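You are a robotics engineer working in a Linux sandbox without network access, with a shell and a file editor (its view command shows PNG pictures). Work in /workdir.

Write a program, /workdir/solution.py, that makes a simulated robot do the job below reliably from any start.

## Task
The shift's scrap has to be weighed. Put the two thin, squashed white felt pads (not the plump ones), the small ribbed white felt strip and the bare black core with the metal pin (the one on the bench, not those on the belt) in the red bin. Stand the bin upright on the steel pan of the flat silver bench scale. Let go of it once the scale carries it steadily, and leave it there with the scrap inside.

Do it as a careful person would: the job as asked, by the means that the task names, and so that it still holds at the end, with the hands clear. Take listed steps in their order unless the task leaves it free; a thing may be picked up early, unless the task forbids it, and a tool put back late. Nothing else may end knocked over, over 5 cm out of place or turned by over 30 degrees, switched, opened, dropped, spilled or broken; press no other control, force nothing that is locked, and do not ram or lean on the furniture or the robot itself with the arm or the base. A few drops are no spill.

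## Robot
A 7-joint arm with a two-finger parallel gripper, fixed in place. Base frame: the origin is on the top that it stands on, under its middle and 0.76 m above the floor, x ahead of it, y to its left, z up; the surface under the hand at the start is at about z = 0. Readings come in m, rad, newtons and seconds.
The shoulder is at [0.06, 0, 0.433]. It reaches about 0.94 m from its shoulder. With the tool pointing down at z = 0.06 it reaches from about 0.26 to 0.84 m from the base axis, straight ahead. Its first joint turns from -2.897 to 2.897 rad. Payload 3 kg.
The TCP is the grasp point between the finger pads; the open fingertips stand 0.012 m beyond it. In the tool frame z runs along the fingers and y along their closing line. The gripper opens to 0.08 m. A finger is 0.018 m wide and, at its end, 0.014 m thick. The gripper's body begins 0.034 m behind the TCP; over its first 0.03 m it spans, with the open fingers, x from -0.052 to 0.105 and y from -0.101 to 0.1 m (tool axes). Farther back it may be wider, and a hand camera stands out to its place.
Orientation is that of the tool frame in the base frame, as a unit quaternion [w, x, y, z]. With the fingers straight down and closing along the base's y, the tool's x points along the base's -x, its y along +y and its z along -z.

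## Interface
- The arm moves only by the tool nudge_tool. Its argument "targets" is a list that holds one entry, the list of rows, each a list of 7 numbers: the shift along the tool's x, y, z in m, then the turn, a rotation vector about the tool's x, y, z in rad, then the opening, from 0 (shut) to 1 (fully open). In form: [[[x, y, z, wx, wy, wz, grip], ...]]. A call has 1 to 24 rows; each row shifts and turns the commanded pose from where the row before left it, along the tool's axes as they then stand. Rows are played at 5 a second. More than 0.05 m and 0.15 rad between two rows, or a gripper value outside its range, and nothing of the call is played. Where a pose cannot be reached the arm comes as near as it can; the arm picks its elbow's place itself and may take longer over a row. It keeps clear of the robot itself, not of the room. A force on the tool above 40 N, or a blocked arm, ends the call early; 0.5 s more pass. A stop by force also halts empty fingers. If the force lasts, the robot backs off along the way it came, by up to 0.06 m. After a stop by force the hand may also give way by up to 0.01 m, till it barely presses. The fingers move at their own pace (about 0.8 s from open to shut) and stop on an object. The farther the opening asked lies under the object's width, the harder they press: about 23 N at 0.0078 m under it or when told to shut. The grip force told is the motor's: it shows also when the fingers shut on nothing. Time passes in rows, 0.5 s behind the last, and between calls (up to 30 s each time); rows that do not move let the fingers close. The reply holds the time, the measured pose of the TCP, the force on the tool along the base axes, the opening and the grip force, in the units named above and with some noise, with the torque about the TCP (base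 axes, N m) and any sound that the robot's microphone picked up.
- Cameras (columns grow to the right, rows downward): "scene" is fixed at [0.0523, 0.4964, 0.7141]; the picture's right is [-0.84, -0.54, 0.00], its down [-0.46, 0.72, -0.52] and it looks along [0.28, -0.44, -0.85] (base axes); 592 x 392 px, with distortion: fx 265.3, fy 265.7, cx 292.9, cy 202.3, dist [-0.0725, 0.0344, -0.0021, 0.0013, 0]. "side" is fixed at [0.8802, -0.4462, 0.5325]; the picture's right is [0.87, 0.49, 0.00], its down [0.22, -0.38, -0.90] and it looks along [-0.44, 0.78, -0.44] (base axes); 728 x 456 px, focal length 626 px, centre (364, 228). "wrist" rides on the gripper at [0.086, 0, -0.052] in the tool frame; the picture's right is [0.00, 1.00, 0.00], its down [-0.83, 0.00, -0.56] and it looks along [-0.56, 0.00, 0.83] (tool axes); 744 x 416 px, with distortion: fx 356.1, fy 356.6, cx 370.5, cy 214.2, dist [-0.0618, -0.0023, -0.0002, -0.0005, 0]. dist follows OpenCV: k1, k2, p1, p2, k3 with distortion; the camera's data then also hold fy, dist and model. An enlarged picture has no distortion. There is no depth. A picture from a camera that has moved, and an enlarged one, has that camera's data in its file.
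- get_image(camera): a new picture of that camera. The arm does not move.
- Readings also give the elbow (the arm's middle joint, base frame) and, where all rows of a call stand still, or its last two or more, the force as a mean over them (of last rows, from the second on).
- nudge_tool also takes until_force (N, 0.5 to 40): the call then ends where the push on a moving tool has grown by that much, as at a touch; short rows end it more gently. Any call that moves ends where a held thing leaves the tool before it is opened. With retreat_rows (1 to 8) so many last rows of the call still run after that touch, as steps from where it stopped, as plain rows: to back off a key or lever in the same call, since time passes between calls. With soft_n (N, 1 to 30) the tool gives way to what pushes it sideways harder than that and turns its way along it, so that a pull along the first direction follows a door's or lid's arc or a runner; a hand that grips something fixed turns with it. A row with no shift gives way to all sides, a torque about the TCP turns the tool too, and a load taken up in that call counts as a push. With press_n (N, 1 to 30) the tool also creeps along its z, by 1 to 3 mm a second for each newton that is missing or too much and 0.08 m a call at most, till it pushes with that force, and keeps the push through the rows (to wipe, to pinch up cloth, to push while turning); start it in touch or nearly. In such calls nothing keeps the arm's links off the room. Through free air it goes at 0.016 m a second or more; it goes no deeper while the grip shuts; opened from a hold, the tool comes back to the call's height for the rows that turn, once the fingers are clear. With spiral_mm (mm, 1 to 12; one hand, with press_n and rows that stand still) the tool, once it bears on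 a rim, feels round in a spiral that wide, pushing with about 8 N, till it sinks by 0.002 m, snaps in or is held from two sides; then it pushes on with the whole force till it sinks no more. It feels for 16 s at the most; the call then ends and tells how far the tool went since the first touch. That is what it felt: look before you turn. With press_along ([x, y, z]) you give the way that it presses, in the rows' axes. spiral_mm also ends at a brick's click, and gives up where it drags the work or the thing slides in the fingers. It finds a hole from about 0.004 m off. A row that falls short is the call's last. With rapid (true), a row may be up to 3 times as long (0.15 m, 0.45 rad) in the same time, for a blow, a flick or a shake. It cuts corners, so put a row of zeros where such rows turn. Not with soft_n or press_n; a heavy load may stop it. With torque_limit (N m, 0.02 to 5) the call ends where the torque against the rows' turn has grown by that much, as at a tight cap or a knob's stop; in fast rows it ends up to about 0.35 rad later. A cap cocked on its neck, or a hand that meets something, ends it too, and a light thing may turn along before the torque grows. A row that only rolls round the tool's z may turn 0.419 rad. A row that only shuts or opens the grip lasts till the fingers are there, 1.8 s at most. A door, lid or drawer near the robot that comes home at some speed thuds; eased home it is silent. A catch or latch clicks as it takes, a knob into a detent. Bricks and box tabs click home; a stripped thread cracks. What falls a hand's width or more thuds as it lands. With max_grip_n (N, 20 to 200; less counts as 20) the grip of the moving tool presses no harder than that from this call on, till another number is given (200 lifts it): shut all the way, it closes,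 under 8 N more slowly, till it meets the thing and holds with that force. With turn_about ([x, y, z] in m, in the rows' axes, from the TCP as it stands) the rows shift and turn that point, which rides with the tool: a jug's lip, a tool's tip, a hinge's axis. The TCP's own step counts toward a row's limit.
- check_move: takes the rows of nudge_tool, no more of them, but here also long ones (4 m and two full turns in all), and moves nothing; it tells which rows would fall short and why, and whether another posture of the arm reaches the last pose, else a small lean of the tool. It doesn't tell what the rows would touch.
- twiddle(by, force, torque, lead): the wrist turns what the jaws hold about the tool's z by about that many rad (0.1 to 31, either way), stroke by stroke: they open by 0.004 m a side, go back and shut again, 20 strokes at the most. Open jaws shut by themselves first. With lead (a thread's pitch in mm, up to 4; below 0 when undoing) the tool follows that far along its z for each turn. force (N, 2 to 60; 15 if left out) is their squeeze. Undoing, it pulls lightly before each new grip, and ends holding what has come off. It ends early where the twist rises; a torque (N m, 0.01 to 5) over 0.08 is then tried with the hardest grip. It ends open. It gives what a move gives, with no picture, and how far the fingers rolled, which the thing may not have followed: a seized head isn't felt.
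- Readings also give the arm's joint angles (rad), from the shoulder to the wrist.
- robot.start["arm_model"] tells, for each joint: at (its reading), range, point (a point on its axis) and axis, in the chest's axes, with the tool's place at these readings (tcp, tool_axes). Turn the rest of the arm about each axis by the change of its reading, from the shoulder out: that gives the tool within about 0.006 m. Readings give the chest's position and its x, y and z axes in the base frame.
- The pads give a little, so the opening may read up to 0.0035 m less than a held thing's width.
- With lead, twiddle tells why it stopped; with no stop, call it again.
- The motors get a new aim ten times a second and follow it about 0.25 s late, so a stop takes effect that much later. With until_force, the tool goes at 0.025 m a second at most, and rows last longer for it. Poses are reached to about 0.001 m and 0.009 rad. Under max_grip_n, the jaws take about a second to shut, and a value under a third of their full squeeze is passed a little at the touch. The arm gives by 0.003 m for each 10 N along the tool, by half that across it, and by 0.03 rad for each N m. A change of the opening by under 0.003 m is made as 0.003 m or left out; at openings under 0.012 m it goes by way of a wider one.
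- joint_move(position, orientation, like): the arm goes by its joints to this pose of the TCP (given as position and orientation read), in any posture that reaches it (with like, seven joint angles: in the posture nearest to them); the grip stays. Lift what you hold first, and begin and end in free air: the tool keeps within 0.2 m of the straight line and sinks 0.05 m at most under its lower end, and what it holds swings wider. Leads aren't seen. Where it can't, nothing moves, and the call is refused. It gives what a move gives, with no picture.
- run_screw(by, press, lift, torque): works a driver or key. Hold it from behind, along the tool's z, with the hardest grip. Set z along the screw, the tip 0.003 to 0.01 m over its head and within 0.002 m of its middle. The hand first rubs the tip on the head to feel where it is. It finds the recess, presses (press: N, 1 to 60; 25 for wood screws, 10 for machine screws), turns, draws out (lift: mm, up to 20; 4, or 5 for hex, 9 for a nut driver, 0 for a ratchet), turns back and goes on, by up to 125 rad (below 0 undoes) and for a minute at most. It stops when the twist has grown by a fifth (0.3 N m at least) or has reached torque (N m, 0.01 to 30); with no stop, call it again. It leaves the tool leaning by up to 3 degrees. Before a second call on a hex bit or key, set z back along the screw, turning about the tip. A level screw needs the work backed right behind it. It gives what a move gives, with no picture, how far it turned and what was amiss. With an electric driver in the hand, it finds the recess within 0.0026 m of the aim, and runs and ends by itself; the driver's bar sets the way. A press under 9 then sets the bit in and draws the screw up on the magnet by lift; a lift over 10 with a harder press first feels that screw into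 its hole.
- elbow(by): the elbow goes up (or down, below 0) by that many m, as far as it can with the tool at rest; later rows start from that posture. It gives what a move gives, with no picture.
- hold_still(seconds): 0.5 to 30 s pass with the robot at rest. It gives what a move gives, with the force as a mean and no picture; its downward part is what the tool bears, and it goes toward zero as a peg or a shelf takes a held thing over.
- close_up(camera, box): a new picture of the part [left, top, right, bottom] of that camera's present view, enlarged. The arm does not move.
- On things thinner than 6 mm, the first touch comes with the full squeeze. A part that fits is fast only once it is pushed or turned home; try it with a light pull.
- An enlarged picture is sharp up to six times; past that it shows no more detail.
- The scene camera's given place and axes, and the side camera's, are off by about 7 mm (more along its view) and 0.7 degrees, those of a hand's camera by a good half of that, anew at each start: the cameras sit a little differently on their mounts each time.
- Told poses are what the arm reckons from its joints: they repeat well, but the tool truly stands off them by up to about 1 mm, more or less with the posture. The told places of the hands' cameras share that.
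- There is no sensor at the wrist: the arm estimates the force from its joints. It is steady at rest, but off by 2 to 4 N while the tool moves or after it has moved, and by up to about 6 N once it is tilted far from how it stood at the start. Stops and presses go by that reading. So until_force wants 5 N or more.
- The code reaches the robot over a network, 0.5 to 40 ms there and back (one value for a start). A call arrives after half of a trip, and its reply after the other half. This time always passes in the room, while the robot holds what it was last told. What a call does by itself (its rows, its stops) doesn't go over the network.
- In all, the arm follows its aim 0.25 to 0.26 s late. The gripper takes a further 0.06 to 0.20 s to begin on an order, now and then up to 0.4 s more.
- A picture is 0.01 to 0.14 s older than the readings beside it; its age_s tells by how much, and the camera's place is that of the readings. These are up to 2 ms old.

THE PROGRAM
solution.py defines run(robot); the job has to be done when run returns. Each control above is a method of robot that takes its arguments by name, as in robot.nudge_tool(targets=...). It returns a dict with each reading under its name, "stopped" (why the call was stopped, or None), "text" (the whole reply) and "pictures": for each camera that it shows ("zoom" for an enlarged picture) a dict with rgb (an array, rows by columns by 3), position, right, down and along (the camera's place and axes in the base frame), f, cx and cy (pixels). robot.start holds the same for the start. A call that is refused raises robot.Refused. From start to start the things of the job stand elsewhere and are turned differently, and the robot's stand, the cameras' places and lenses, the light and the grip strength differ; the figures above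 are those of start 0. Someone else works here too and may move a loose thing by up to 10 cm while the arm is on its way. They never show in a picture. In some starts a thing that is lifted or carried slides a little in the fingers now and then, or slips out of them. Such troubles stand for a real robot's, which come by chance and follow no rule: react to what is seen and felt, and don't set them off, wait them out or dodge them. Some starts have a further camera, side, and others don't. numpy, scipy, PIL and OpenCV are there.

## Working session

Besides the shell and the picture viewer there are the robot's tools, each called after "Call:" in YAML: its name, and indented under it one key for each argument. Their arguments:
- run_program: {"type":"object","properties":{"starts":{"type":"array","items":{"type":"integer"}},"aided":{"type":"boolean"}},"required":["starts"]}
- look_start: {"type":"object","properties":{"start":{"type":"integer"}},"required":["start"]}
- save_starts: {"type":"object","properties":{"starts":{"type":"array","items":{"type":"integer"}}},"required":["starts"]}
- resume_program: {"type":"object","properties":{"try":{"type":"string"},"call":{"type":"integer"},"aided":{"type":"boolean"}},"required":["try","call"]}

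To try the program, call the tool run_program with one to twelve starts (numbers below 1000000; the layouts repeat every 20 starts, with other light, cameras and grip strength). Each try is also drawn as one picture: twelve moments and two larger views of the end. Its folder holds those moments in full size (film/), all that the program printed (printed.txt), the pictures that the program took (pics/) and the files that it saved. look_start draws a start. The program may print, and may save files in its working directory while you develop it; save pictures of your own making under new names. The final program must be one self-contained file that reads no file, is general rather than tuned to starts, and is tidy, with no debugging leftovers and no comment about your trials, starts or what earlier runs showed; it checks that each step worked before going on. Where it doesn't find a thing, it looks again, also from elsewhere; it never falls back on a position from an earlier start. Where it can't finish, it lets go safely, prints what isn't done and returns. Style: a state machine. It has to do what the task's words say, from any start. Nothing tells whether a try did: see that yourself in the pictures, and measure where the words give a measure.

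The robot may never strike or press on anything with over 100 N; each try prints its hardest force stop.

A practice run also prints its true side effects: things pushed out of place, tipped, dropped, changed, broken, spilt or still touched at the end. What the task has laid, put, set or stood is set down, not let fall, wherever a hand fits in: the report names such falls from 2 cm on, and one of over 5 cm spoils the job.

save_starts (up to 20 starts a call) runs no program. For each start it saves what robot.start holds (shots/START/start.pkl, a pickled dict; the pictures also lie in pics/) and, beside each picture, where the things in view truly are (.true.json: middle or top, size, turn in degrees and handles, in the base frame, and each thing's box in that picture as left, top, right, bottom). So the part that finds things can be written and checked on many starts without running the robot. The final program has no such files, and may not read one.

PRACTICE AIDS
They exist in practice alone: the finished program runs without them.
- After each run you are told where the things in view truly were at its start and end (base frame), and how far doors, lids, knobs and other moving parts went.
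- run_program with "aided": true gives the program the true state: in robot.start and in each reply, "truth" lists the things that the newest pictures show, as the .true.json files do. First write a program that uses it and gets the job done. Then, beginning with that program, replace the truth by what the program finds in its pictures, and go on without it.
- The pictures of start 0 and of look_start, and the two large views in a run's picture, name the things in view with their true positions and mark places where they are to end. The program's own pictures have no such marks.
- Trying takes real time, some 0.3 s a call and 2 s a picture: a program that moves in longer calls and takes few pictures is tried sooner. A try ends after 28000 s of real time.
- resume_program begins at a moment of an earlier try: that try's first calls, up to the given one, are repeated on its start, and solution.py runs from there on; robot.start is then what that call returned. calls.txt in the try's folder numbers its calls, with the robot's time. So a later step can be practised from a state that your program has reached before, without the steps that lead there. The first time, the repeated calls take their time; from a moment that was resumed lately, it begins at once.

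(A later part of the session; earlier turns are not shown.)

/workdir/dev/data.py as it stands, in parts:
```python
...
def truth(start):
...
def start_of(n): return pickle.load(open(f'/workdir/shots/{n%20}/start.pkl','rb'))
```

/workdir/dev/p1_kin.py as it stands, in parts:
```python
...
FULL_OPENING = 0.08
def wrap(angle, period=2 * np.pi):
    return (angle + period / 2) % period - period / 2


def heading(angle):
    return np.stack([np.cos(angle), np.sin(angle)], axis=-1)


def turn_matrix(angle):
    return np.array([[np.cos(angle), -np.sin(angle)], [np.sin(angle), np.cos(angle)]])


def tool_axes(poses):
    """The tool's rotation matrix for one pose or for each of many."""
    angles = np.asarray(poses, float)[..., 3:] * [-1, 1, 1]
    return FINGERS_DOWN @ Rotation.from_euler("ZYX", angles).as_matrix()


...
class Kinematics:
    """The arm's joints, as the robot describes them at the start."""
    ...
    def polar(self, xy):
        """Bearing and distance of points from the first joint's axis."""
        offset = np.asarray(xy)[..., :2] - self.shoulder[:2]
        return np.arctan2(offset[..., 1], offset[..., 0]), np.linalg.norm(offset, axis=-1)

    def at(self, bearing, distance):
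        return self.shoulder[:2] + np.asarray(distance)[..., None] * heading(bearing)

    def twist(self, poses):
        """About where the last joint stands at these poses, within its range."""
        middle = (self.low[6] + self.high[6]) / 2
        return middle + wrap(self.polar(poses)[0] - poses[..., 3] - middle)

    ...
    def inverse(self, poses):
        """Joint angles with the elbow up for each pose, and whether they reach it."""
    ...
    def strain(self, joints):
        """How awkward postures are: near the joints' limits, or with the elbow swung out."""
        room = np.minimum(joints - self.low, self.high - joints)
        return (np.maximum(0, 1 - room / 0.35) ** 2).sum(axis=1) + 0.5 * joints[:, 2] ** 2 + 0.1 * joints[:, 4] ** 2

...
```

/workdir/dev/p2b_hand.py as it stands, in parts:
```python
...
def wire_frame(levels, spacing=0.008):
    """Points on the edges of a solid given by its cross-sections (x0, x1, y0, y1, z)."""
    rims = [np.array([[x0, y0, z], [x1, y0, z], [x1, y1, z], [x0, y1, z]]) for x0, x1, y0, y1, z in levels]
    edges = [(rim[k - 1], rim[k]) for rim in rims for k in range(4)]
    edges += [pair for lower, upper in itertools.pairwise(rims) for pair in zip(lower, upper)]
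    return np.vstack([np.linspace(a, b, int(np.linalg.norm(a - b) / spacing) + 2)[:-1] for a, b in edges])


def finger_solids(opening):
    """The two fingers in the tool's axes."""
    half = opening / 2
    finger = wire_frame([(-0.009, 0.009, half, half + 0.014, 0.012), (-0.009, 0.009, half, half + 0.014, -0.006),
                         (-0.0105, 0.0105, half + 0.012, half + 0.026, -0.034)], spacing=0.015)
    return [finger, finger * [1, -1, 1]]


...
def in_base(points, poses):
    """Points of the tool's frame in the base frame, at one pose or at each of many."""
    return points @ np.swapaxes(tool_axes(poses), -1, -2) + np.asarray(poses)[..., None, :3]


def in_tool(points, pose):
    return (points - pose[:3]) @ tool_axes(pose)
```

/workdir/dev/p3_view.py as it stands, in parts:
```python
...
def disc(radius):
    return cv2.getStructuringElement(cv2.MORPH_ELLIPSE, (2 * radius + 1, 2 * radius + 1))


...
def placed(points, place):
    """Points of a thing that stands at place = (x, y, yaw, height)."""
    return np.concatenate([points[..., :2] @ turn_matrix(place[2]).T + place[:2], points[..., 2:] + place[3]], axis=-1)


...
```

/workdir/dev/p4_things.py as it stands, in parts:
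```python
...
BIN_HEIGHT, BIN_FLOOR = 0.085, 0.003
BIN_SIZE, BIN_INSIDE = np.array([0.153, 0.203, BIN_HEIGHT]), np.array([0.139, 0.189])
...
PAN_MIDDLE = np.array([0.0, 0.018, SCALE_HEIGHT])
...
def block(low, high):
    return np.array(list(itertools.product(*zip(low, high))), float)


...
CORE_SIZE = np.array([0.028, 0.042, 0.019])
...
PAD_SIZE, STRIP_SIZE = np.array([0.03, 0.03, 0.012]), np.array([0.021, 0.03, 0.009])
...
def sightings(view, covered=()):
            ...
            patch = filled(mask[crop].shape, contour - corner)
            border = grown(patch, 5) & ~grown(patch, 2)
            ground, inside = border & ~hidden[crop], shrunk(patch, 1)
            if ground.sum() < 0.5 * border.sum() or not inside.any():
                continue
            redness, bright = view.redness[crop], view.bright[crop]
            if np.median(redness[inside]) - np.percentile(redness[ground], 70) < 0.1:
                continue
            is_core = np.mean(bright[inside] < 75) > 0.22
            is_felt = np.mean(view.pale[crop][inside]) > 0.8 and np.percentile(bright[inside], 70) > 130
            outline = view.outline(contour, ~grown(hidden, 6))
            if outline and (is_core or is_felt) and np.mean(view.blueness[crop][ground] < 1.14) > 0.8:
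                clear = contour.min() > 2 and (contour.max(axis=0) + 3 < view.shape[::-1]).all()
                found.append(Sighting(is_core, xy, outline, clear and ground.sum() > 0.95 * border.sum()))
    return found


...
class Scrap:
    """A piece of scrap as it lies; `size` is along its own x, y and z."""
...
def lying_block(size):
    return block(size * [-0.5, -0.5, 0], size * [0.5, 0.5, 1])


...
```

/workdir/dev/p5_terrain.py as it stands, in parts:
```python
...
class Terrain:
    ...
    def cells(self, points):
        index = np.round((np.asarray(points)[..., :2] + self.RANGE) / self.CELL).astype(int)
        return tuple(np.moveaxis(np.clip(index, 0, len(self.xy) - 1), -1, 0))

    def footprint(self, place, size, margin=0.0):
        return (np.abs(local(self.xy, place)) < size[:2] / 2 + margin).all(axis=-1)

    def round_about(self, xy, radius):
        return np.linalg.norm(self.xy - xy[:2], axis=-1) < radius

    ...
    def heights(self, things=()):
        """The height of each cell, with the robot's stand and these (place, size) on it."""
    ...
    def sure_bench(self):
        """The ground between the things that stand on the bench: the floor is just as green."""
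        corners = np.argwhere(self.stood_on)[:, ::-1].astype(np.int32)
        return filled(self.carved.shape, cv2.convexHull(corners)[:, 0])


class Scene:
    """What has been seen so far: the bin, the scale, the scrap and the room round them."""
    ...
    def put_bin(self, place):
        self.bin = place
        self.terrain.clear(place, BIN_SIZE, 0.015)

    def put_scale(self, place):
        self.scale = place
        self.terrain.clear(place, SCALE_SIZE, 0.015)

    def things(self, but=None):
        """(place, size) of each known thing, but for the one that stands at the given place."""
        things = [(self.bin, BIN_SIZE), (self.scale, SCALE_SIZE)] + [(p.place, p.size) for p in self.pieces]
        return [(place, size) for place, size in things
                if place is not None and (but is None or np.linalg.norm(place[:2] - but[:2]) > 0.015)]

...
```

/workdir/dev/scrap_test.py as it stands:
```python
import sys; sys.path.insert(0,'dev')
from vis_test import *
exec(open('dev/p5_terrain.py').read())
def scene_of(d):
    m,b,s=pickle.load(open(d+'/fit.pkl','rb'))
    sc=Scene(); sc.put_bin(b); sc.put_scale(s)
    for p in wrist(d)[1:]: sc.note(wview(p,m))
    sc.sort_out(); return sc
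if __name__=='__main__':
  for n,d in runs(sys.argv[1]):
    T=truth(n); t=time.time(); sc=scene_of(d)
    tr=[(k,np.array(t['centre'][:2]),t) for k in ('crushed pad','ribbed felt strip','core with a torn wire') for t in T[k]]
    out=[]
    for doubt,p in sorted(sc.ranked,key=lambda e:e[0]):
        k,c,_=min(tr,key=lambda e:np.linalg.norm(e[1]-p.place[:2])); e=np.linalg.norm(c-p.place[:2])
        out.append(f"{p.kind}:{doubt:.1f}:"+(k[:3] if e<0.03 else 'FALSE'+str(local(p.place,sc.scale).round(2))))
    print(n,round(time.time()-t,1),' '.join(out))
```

```bash
cd /workdir; python - <<'E'
p='/workdir/dev/p4_things.py'; s=open(p).read()
s=s.replace("""            is_core = np.mean(bright[inside] < 75) > 0.22
            is_felt = np.mean(view.pale[crop][inside]) > 0.8 and np.percentile(bright[inside], 70) > 130
""","""            darkest, brightest = np.percentile(bright[inside], [15, 90])
            is_core = darkest < 75 and darkest < 0.36 * brightest
            is_felt = np.mean(view.pale[crop][inside]) > 0.7 and brightest > 130
""")
open(p,'w').write(s)
E
cat > dev/p6_plan.py <<'E'

# ---------------------------------------------------------------- planning

OPEN_FINGERS = np.vstack(finger_solids(FULL_OPENING))
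WRIST = wire_frame([(-0.05, 0.05, -0.05, 0.05, -0.15), (-0.05, 0.05, -0.05, 0.05, -0.28)], spacing=0.03)
HAND = np.vstack([HAND_BODY[::2], WRIST])
RELEASE_OPENING, WALL_OPENING = 0.044, 0.04
WALL_GRIP_HEIGHT, STAND_OFF = 0.068, 0.08
BIN_SHELL = wire_frame([(-0.077, 0.077, -0.102, 0.102, 0.0), (-0.077, 0.077, -0.102, 0.102, 0.001)], spacing=0.012)


def every(*choices):
    """All combinations of the choices, as one array for each."""
    return np.array(list(itertools.product(*choices)), float).T


def backed_off(poses, distance):
    """Poses drawn back along the fingers."""
    return poses - distance * np.concatenate([tool_axes(poses)[..., 2], np.zeros_like(poses[..., 3:])], axis=-1)


class Planner:
    """Finds poses and ways that the arm reaches and that keep clear of what stands on the bench.

    A move is an array of poses: the first is where the arm travels to, the others follow from there.
    """

    def __init__(self, kin, scene, now, but=None):
        self.kin, self.scene, self.terrain, self.now = kin, scene, scene.terrain, now
        self.heights = self.terrain.heights(scene.things(but))
        self.tight, self.wide = (cv2.dilate(self.heights, disc(radius)) for radius in (1, 2))

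    def headroom(self, points, poses, heights):
        """How high the lowest of these points of the tool is over the ground below it."""
        spots = in_base(points, poses)
        return (spots[..., 2] - heights[self.terrain.cells(spots)]).min(axis=-1)

    def best(self, moves, costs, test=None, wanted=8):
        """The cheapest moves that are in reach and pass the test, each with its cost."""
        costs = costs + 0.05 * np.abs(self.kin.twist(moves[:, 0]) - self.kin.twist(self.now))
        order, found = np.argsort(costs), []
        for batch in np.array_split(order, len(order) // 250 + 1):
            if len(found) >= wanted and costs[batch[0]] > found[0][0]:
                break
            if test is not None and len(batch):
                batch = batch[test(moves[batch])]
            for step in range(moves.shape[1]):
                if len(batch):
                    joints, reached = self.kin.inverse(moves[batch, -1 - step])
                    costs[batch] += 0.3 * self.kin.strain(joints) / moves.shape[1]
                    batch = batch[reached]
            found = sorted(found + [(costs[index], index) for index in batch])
        return [(cost, moves[index]) for cost, index in found[:wanted]]

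    def looks(self, point, distance, seen_from=()):
        """Poses that show a point in the middle of the picture, from another side than before."""
        yaw, pitch, scale = every(np.radians(np.arange(0, 360, 20)), np.radians([-15, 0, 15, 30, 45]), [1, 1.3])
        poses = np.column_stack([np.zeros((len(yaw), 3)), yaw, pitch, np.zeros(len(yaw))])
        sight = tool_axes(poses) @ CAMERA_TURN[:, 2]
        poses[:, :3] = point - (distance * scale)[:, None] * sight - tool_axes(poses) @ CAMERA_PLACE
        costs = (scale - 1) + 1.5 * (1 + sight[:, 2])
        for position in seen_from:
            before = (point - position) / np.linalg.norm(point - position)
            costs += np.exp(-np.sum((sight - before) ** 2, axis=1) / 0.15)
        between = point - np.linspace(0.25, 1, 20)[:, None, None] * distance * sight
        costs += 2 * (between[..., 2] < self.heights[self.terrain.cells(between)]).any(axis=0)
        whole = np.vstack([HAND, OPEN_FINGERS])
        return self.best(poses[:, None], costs, lambda moves: self.headroom(whole, moves[:, 0], self.wide) > 0.03)

    def grasps(self, piece):
        """Moves (stand-off, grasp) that take a piece by its sides."""
        felt = piece.kind == "felt"
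        side, skew, pitch, along, across = every(
            range(4) if felt else (1, 3), np.radians([0, -12, 12, -25, 25] if felt else [0]),
            np.radians([0, -10, 10, -20, 20, -30, 30, 38, 45]), (0, -0.006, 0.006, 0.011), (0, -0.01, 0.01, -0.018, 0.018))
        yaw = piece.place[2] + side * np.pi / 2 + skew
        width = piece.size[1 - side.astype(int) % 2]
        xy = piece.place[:2] + along[:, None] * heading(yaw) + across[:, None] * heading(yaw + np.pi / 2)
        height = piece.place[3] + 0.0025 + 0.012 * np.cos(pitch) + 0.009 * np.abs(np.sin(pitch))
        poses = np.column_stack([xy, height, yaw, pitch, np.zeros(len(yaw))])
        costs = 1.2 * np.abs(pitch) + 1.5 * np.abs(skew) + 4e3 * along ** 2 + 30 * np.abs(across) + 10 * width

        def clear(moves):
            steps = np.linspace(moves[:, 0], moves[:, 1], 3).reshape(-1, 6)
            fingers, hand = self.headroom(OPEN_FINGERS, steps, self.tight), self.headroom(HAND, steps, self.wide)
            return ((fingers > 0.001) & (hand > 0.008)).reshape(3, -1).all(axis=0)

        return self.best(np.stack([backed_off(poses, STAND_OFF), poses], axis=1), costs, clear)

    def releases(self, load, lying=()):
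        """Moves (hover, release) that bring a held piece close over the bin's floor.

        The hand is wider than the bin, so it dips in aslant as far as the walls allow.
        """
        place = self.scene.bin
        angles = every(np.radians(np.arange(0, 360, 10)), np.radians(np.arange(-10, 41, 10)),
                       np.radians([0, -12, 12, -20, 20, -28, 28])).T
        fingers = np.vstack([*finger_solids(RELEASE_OPENING), load])
        turned = in_base(np.vstack([HAND_BODY, fingers]), np.column_stack([np.zeros_like(angles), angles]))
        body_low, finger_low = turned[:, :-len(fingers), 2].min(axis=1), turned[:, -len(fingers):, 2].min(axis=1)
        resting = BIN_FLOOR + np.ptp(load[:, 2]).clip(max=0.018) / 2 - turned[:, -len(load):, 2].mean(axis=1)
        poses, costs = [], []
        for fall in (0.012, 0.016, 0.022, 0.03, 0.038):
            height = resting + fall
            sunk = (turned[..., 2] + height[:, None] < BIN_HEIGHT + 0.004)[..., None]
            low, high = np.where(sunk, turned[..., :2], 1).min(axis=1), np.where(sunk, turned[..., :2], -1).max(axis=1)
            slack = (BIN_INSIDE - (high - low)) / 2
            fits = (slack.min(axis=1) > 0.004) & (height + finger_low > 0.007) & (height + body_low > 0.03)
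            cost = 20 * fall + 1.2 * (fall > 0.02) + 70 * (0.012 - slack.min(axis=1)).clip(0)
            cost += 0.5 * np.sum(angles[:, 1:] ** 2, axis=1)
            for side in every((-1, 0, 1), (-1, 0, 1)).T:
                spare = (slack - 0.012).clip(0)
                chosen = fits & (spare[:, side != 0] > 0.008).all(axis=1)
                spot = placed(np.column_stack([side * spare - (low + high) / 2, height])[chosen], place)
                poses.append(np.column_stack([spot, angles[chosen] + [place[2], 0, 0]]))
                costs.append(cost[chosen] + 0.02 * np.abs(side).sum())
        poses, costs = np.vstack(poses), np.concatenate(costs)
        for xy in lying:
            costs += 0.5 * np.exp(-np.sum((poses[:, :2] - xy) ** 2, axis=1) / 0.035 ** 2)
        hover = poses.copy()
        hover[:, 2] = place[3] + BIN_HEIGHT + 0.07
        outside = Planner(self.kin, self.scene, self.now, but=place)
        return self.best(np.stack([hover, poses], axis=1), costs,
                         lambda moves: outside.headroom(HAND, moves[:, 1], outside.wide) > 0.01)

    def bin_moves(self, goals):
        """Moves (stand-off, grip, set down) that take the bin by a wall and stand it at one of the goals."""
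        place = self.scene.bin
        wall, side, pitch, along, goal = every(range(4), (-1, 1), np.radians([0, -10, 10, 20, 28]), (0, -0.015, 0.015),
                                               range(len(goals)))
        normal, goals = wall * np.pi / 2, np.array(goals)[goal.astype(int)]
        spot = (BIN_SIZE[wall.astype(int) % 2, None] / 2 - 0.004) * heading(normal)
        spot += along[:, None] * heading(normal + np.pi / 2)

        def poses_at(places):
            turned = spot[:, :1] * heading(places[..., 2]) + spot[:, 1:] * heading(places[..., 2] + np.pi / 2)
            return np.column_stack([places[..., :2] + turned, np.full(len(spot), WALL_GRIP_HEIGHT) + places[..., 3],
                                    places[..., 2] + normal + side * np.pi / 2, pitch, np.zeros(len(spot))])

        grips, ends = poses_at(place), poses_at(goals)
        costs = 0.8 * (wall % 2) + 1.5 * np.abs(pitch) + 30 * np.abs(along) + goals[:, 4]
        costs += 0.15 * np.abs(self.kin.twist(ends) - self.kin.twist(grips))
        fingers = np.vstack(finger_solids(WALL_OPENING))

        def clear(moves):
            steps = moves.reshape(-1, 6)
            free = (self.headroom(fingers, steps, self.tight) > 0.005) & (self.headroom(HAND, steps, self.wide) > 0.01)
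            return free.reshape(-1, 3).all(axis=1)

        return self.best(np.stack([backed_off(grips, STAND_OFF), grips, ends], axis=1), costs, clear)

    def free_spots(self):
        """Places on the open bench, in easy reach, to which the bin could be shifted; each with a cost."""
        place, sure = self.scene.bin, self.terrain.sure_bench()
        bearing, distance, turn = every(np.arange(-2, 1.7, 0.06), np.arange(0.4, 0.66, 0.04), (0, -0.5, 0.5))
        spots = np.column_stack([self.kin.at(bearing, distance), place[2] + turn, np.zeros(len(turn))])
        floor = block([-0.07, -0.095, 0], [0.07, 0.095, 0])
        crowded = cv2.dilate(self.heights, disc(4)) > 0
        for piece in self.scene.pieces:
            crowded |= self.terrain.round_about(piece.place, 0.09)
        costs = np.linalg.norm(spots[:, :2] - place[:2], axis=1) + 4 * (distance - 0.55).clip(0) + 0.1 * np.abs(turn)
        free = [np.r_[spot, cost] for spot, cost in zip(spots, costs) if sure[self.terrain.cells(placed(floor, spot))].all()
                and not crowded[self.terrain.footprint(spot, BIN_SIZE)].any()]
        return sorted(free, key=lambda spot: spot[4])[:6]

    def ways(self, end, points, gap, loaded=False):
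        """Ways from here to the pose that keep these points of the tool over all things, the best first.

        With a load they keep over the open bench where they can.
        """
        start, share = self.now, np.linspace(0, 1, 18)[:, None]
        across = turn_matrix(np.pi / 2) @ (end - start)[:2] / max(np.linalg.norm((end - start)[:2]), 0.1)
        twists = self.kin.twist(np.array([start, end]))
        risky = ~self.terrain.sure_bench() | (cv2.dilate(self.heights, disc(3)) > 0.013)
        options = []
        for bow, timing in itertools.product((0, -0.05, 0.05, -0.1, 0.1, -0.2, 0.2, -0.3, 0.3), (1, 2.5, 0.5)):
            way = start + share * (end - start)
            way[:, :2] += bow * np.sin(np.pi * share) * across
            bearing, distance = self.kin.polar(way)
            way[:, 3] = bearing - (twists[0] + share[:, 0] ** timing * (twists[1] - twists[0]))
            needed = way[:, 2] + (gap - self.headroom(points, way, self.wide)).clip(0)
            run = np.r_[0, np.cumsum(np.linalg.norm(np.diff(way[:, :2], axis=0), axis=1) + 0.1 * np.abs(np.diff(way[:, 3])))]
            apart = (np.abs(run[:, None] - run) - 1.01 * np.diff(run).max()).clip(0)
            lifted = (needed - 0.8 * apart).max(axis=1)
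            cost = run[-1] + 4 * np.mean(lifted - way[:, 2]) + 0.02 * (timing != 1)
            cost += 10 * (min(0.33, distance[0], distance[-1]) - distance.min()).clip(0)
            cost += 2 * loaded * run[-1] * risky[self.terrain.cells(way)].mean()
            way[:, 2] = lifted
            if lifted.max() < 0.6:
                options.append((cost, np.vstack([way, end])))
        for _, way in sorted(options, key=lambda option: option[0])[:10]:
            if self.kin.inverse(way[1:])[1].all():
                yield way
E
cat > dev/plan_test.py <<'E'
import sys; sys.path.insert(0,'dev')
from scrap_test import *
exec(open('dev/p6_plan.py').read())
np.set_printoptions(suppress=True,linewidth=200)
def true_scene(n):
    T=truth(n); sc=Scene(); sc.terrain.carved[:]=0; sc.terrain.seen[:]=True
    sc.put_bin(np.r_[T['bin'],0]); sc.put_scale(np.r_[T['scale'],0])
    for k in ('crushed pad','ribbed felt strip','core with a torn wire'):
        for t in T[k]:
            y=np.radians(t['yaw']); xy=np.array(t['centre'][:2])
            if k[:3]=='cor': p=Scrap('core',np.r_[xy,y,0],CORE_SIZE,0,[])
            else: p=Scrap('felt',np.r_[xy,y,0],PAD_SIZE if k[:3]=='cru' else STRIP_SIZE,0,[])
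            sc.pieces.append(p); sc.terrain.clear(p.place,p.size,0.02)
    return sc
def show(kin,p): return f"r{kin.polar(p)[1]:.2f} z{p[2]:.3f} tw{np.degrees(kin.twist(p)):.0f} p{np.degrees(p[4]):.0f} r{np.degrees(p[5]):.0f}"
if __name__=='__main__':
  for n in eval(sys.argv[1]):
    st=start_of(n); kin=Kinematics(st); sc=true_scene(n); now=np.r_[kin.at(0.,0.4),0.4,0,0,0]
    out=[]; t=time.time()
    for p in sc.pieces:
        g=Planner(kin,sc,now,but=p.place).grasps(p)
        if not g: out.append(p.kind+' NONE')
        elif g[0][0]>0.7: out.append(f"{p.kind} {g[0][0]:.1f} "+show(kin,g[0][1][1])+f" off{np.linalg.norm(g[0][1][1][:2]-p.place[:2])*1000:.0f}")
    load=in_tool(lying_block(PAD_SIZE*[1,0.6,1]),np.array([0,0,0.0145,0,0,0]))
    r=Planner(kin,sc,now).releases(load); out.append('| rel '+(f"{r[0][0]:.2f} "+show(kin,r[0][1][1]) if r else 'NONE'))
    pan=placed(PAN_MIDDLE,sc.scale)
    goals=[np.r_[pan[:2],sc.scale[2]+np.pi/2,pan[2],0],np.r_[pan[:2],sc.scale[2]-np.pi/2,pan[2],0]]
    b=Planner(kin,sc,now,but=sc.bin).bin_moves(goals); out.append('| bin '+(f"{b[0][0]:.2f} "+show(kin,b[0][1][1])+' > '+show(kin,b[0][1][2]) if b else 'NONE'))
    print(n,' '.join(out),'spots',len(Planner(kin,sc,now,but=sc.bin).free_spots()),round(time.time()-t,1))
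E
python dev/plan_test.py 'range(20)'
```

```text
0 felt 1.2 r0.83 z0.017 tw-146 p30 r0 off0 | rel 1.80 r0.37 z0.039 tw25 p10 r-20 | bin 0.17 r0.44 z0.068 tw-75 p0 r0 > r0.62 z0.086 tw-34 p0 r0 spots 2 2.5
1 | rel 1.90 r0.29 z0.039 tw42 p10 r20 | bin 0.10 r0.38 z0.068 tw-51 p0 r0 > r0.56 z0.086 tw-38 p0 r0 spots 6 2.5
2 | rel 1.80 r0.39 z0.039 tw-68 p10 r-20 | bin 0.13 r0.41 z0.068 tw13 p0 r0 > r0.48 z0.086 tw-31 p0 r0 spots 6 2.5
3 core 1.9 r0.66 z0.017 tw93 p38 r0 off19 | rel 1.77 r0.40 z0.039 tw-31 p10 r-20 | bin 0.26 r0.50 z0.068 tw60 p0 r0 > r0.48 z0.086 tw-19 p0 r0 spots 6 2.3
4 | rel 1.77 r0.37 z0.039 tw-35 p10 r-20 | bin 0.26 r0.47 z0.068 tw58 p0 r0 > r0.50 z0.086 tw-24 p0 r0 spots 3 2.3
5 | rel 1.86 r0.34 z0.039 tw30 p10 r-20 | bin 0.17 r0.39 z0.068 tw-71 p0 r0 > r0.55 z0.086 tw-33 p0 r0 spots 0 2.3
6 | rel 2.10 r0.78 z0.056 tw29 p0 r0 | bin 0.41 r0.82 z0.068 tw23 p-10 r0 > r0.64 z0.086 tw21 p-10 r0 spots 6 3.0
7 felt 0.8 r0.23 z0.017 tw-10 p20 r0 off0 | rel 1.79 r0.70 z0.039 tw-29 p10 r-20 | bin 0.13 r0.69 z0.068 tw57 p0 r0 > r0.55 z0.086 tw25 p0 r0 spots 2 2.4
8 felt 1.2 r0.83 z0.017 tw-146 p30 r0 off0 | rel 1.80 r0.53 z0.039 tw38 p10 r-20 | bin 0.12 r0.58 z0.068 tw-61 p0 r0 > r0.62 z0.086 tw-34 p0 r0 spots 6 2.1
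9 | rel 1.80 r0.41 z0.039 tw-69 p10 r-20 | bin 0.14 r0.43 z0.068 tw12 p0 r0 > r0.57 z0.086 tw-37 p0 r0 spots 6 2.5
10 | rel 1.78 r0.48 z0.039 tw23 p10 r-20 | bin 0.17 r0.55 z0.068 tw-75 p0 r0 > r0.55 z0.086 tw-33 p0 r0 spots 6 2.3
11 core 0.9 r0.64 z0.017 tw-87 p-20 r0 off6 | rel 1.82 r0.43 z0.039 tw-97 p10 r-20 | bin 0.07 r0.48 z0.068 tw-12 p0 r0 > r0.55 z0.086 tw-33 p0 r0 spots 6 1.8
12 felt 1.2 r0.83 z0.017 tw-149 p30 r0 off0 | rel 1.75 r0.43 z0.039 tw-1 p10 r-20 | bin 0.23 r0.53 z0.068 tw-95 p0 r0 > r0.63 z0.086 tw-39 p0 r0 spots 0 2.1
13 | rel 1.76 r0.35 z0.039 tw-21 p10 r-20 | bin 0.29 r0.45 z0.068 tw68 p0 r0 > r0.48 z0.086 tw-18 p0 r0 spots 6 1.8
14 core 0.9 r0.59 z0.017 tw-87 p-20 r0 off6 | rel 1.80 r0.40 z0.039 tw-78 p10 r-20 | bin 0.11 r0.43 z0.068 tw4 p0 r0 > r0.51 z0.086 tw-36 p0 r0 spots 4 2.2
15 felt 1.2 r0.83 z0.017 tw-146 p30 r0 off0 | rel 1.78 r0.34 z0.039 tw6 p10 r-20 | bin 0.23 r0.43 z0.068 tw-91 p0 r0 > r0.62 z0.086 tw-34 p0 r0 spots 6 2.3
16 felt 1.2 r0.83 z0.017 tw-146 p30 r0 off0 | rel 1.79 r0.46 z0.039 tw-60 p10 r-20 | bin 0.17 r0.48 z0.068 tw22 p0 r0 > r0.62 z0.086 tw-34 p0 r0 spots 6 2.4
17 core 0.9 r0.66 z0.015 tw89 p0 r0 off18 | rel 1.79 r0.37 z0.039 tw-60 p10 r-20 | bin 0.18 r0.39 z0.068 tw21 p0 r0 > r0.57 z0.086 tw-37 p0 r0 spots 6 2.2
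18 felt NONE | rel 1.87 r0.29 z0.039 tw-8 p10 r-20 | bin 0.28 r0.37 z0.068 tw-102 p0 r0 > r0.67 z0.086 tw-40 p0 r0 spots 2 3.6
19 felt NONE | rel 1.96 r0.24 z0.039 tw-51 p10 r-20 | bin 0.35 r0.32 z0.068 tw45 p0 r0 > r0.58 z0.086 tw-30 p0 r0 spots 6 3.4
```

```bash
cd /workdir; python - <<'E'
p='dev/plan_test.py'; s=open(p).read()
s=s.replace("np.r_[xy,y,0],CORE_SIZE","np.r_[xy+0.0185*heading(y+np.pi/2),y+np.pi,0],CORE_SIZE")
open(p,'w').write(s)
E
cat > /tmp/t.py <<'E'
import sys; sys.path.insert(0,'dev')
from plan_test import *
st=start_of(18); kin=Kinematics(st); sc=true_scene(18)
print(kin.low,kin.high)
for p in sc.pieces:
    b,r=kin.polar(p.place); print(p.kind,round(r,3),np.degrees(wrap(p.place[2]-b,np.pi/2)).round(0))
for off in (0,10,20,30,45):
  out=[]
  for pd in (20,30,35,40,45,50,55,60):
    pitch=np.radians(pd); r=np.arange(0.78,0.9,0.002); z=0.0025+0.012*np.cos(pitch)+0.009*np.sin(pitch)
    P=np.column_stack([kin.at(0*r-1.2,r),0*r+z,0*r-1.2+np.pi-np.radians(off),0*r+pitch,0*r])
    q,ok=kin.inverse(P); low=in_base(HAND_BODY,P[0])[:,2].min()
    out.append(f"{pd}:{r[ok].max() if ok.any() else 0:.3f}/{low:.3f}")
  print(off,*out)
print(q[0],kin.twist(P[0]))
E
python /tmp/t.py
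```

```text
[-2.80234 -1.66788 -2.80234  0.58    -2.80234 -0.51596 -3.58774] [2.80234 1.66788 2.80234 2.97687 2.80234 3.06414 2.01694]
felt 0.862 -29.0
felt 0.751 -25.0
felt 0.778 1.0
core 0.697 9.0
0 20:0.826/0.042 30:0.840/0.031 35:0.844/0.025 40:0.844/0.019 45:0.842/0.013 50:0.834/0.007 55:0.824/0.001 60:0.808/-0.006
10 20:0.826/0.042 30:0.840/0.031 35:0.844/0.025 40:0.844/0.019 45:0.842/0.013 50:0.834/0.007 55:0.816/0.001 60:0.800/-0.006
20 20:0.824/0.042 30:0.838/0.031 35:0.842/0.025 40:0.844/0.019 45:0.842/0.013 50:0.840/0.007 55:0.836/0.001 60:0.836/-0.006
30 20:0.820/0.042 30:0.834/0.031 35:0.838/0.025 40:0.840/0.019 45:0.842/0.013 50:0.842/0.007 55:0.840/0.001 60:0.838/-0.006
45 20:0.810/0.042 30:0.822/0.031 35:0.826/0.025 40:0.830/0.019 45:0.830/0.013 50:0.830/0.007 55:0.830/0.001 60:0.828/-0.006
[-0.79621842  1.43861492 -0.51497361  1.10792187 -1.22039549  0.48091961 -0.83192974] -2.356194490192345
```

```bash
cd /workdir; cat > /tmp/t.py <<'E'
import sys; sys.path.insert(0,'dev')
from plan_test import *
load=in_tool(lying_block(PAD_SIZE*[1,0.6,1]),np.array([0,0,0.0145,0,0,0]))
angles=every(np.radians(np.arange(-60,61,5)),np.radians(np.arange(-10,41,5)),np.radians(np.arange(0,33,2))).T
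fingers=np.vstack([*finger_solids(0.044),load])
turned=in_base(np.vstack([HAND_BODY,fingers]),np.column_stack([np.zeros_like(angles),angles]))
bl=turned[:,:-len(fingers),2].min(1); fl=turned[:,-len(fingers):,2].min(1)
for z in (0.028,0.031,0.034,0.037,0.04,0.044):
    sunk=(turned[...,2]+z<0.085+0.003)[...,None]
    lo,hi=np.where(sunk,turned[...,:2],1).min(1),np.where(sunk,turned[...,:2],-1).max(1)
    sl=((BIN_INSIDE-(hi-lo))/2); m=sl.min(1)*(z+bl>0.016)*(z+fl>0.005)
    print(z,[(np.degrees(angles[i]).round().astype(int).tolist(),(sl[i]*1000).round().tolist(),round((z+bl[i])*1000),round((z+fl[i])*1000)) for i in np.argsort(-m)[[0,5,20,50]]])
E
python /tmp/t.py; ls runs/003_start0/pics | tr '\n' ' ' | cut -c1-900
```

```text
0.028 [([-15, 5, 20], [-8.0, -3.0], 25, 4), ([-15, 5, 30], [-14.0, 4.0], 8, -1), ([25, 5, 22], [-7.0, 2.0], 22, 3), ([25, -5, 30], [-12.0, 6.0], 8, -1)]
0.031 [([30, 15, 20], [1.0, 3.0], 26, 6), ([-35, 40, 30], [-19.0, -10.0], 6, 3), ([0, 30, 30], [14.0, -11.0], 6, 2), ([-35, 20, 30], [-9.0, 3.0], 8, 1)]
0.034 [([25, 10, 18], [9.0, 6.0], 34, 10), ([-20, 15, 24], [11.0, 5.0], 22, 7), ([20, 20, 24], [9.0, 4.0], 21, 7), ([30, 20, 26], [2.0, 6.0], 17, 6)]
0.037 [([-20, 10, 24], [17.0, 12.0], 26, 10), ([20, 10, 20], [12.0, 10.0], 33, 12), ([15, 10, 20], [15.0, 9.0], 33, 12), ([0, 10, 18], [29.0, 7.0], 37, 13)]
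0.04 [([-5, 10, 20], [29.0, 15.0], 36, 15), ([0, 10, 20], [29.0, 13.0], 36, 15), ([5, 10, 18], [25.0, 12.0], 40, 16), ([-10, 10, 24], [27.0, 10.0], 29, 13)]
0.044 [([-25, 5, 16], [20.0, 19.0], 49, 22), ([-20, 10, 18], [23.0, 18.0], 44, 20), ([0, 10, 18], [30.0, 17.0], 44, 20), ([-30, 5, 14], [15.0, 18.0], 52, 23)]
000_scene.json 000_scene.png 000_side.json 000_side.png 000_wrist.json 000_wrist.png 002_zoom.json 002_zoom.png 005_zoom.json 005_zoom.png 007_zoom.json 007_zoom.png 010_zoom.json 010_zoom.png 012_zoom.json 012_zoom.png 020_wrist.json 020_wrist.png 023_wrist.json 023_wrist.png 027_zoom.json 027_zoom.png 037_wrist.json 037_wrist.png 041_wrist.json 041_wrist.png 044_zoom.json 044_zoom.png 055_wrist.json 055_wrist.png 058_wrist.json 058_wrist.png 062_zoom.json 062_zoom.png 074_zoom.json 074_zoom.png 078_wrist.json 078_wrist.png 079_zoom.json 079_zoom.png 081_wrist.json 081_wrist.png 086_wrist.json 086_wrist.png 087_scene.json 087_scene.png 092_wrist.json 092_wrist.png 
```

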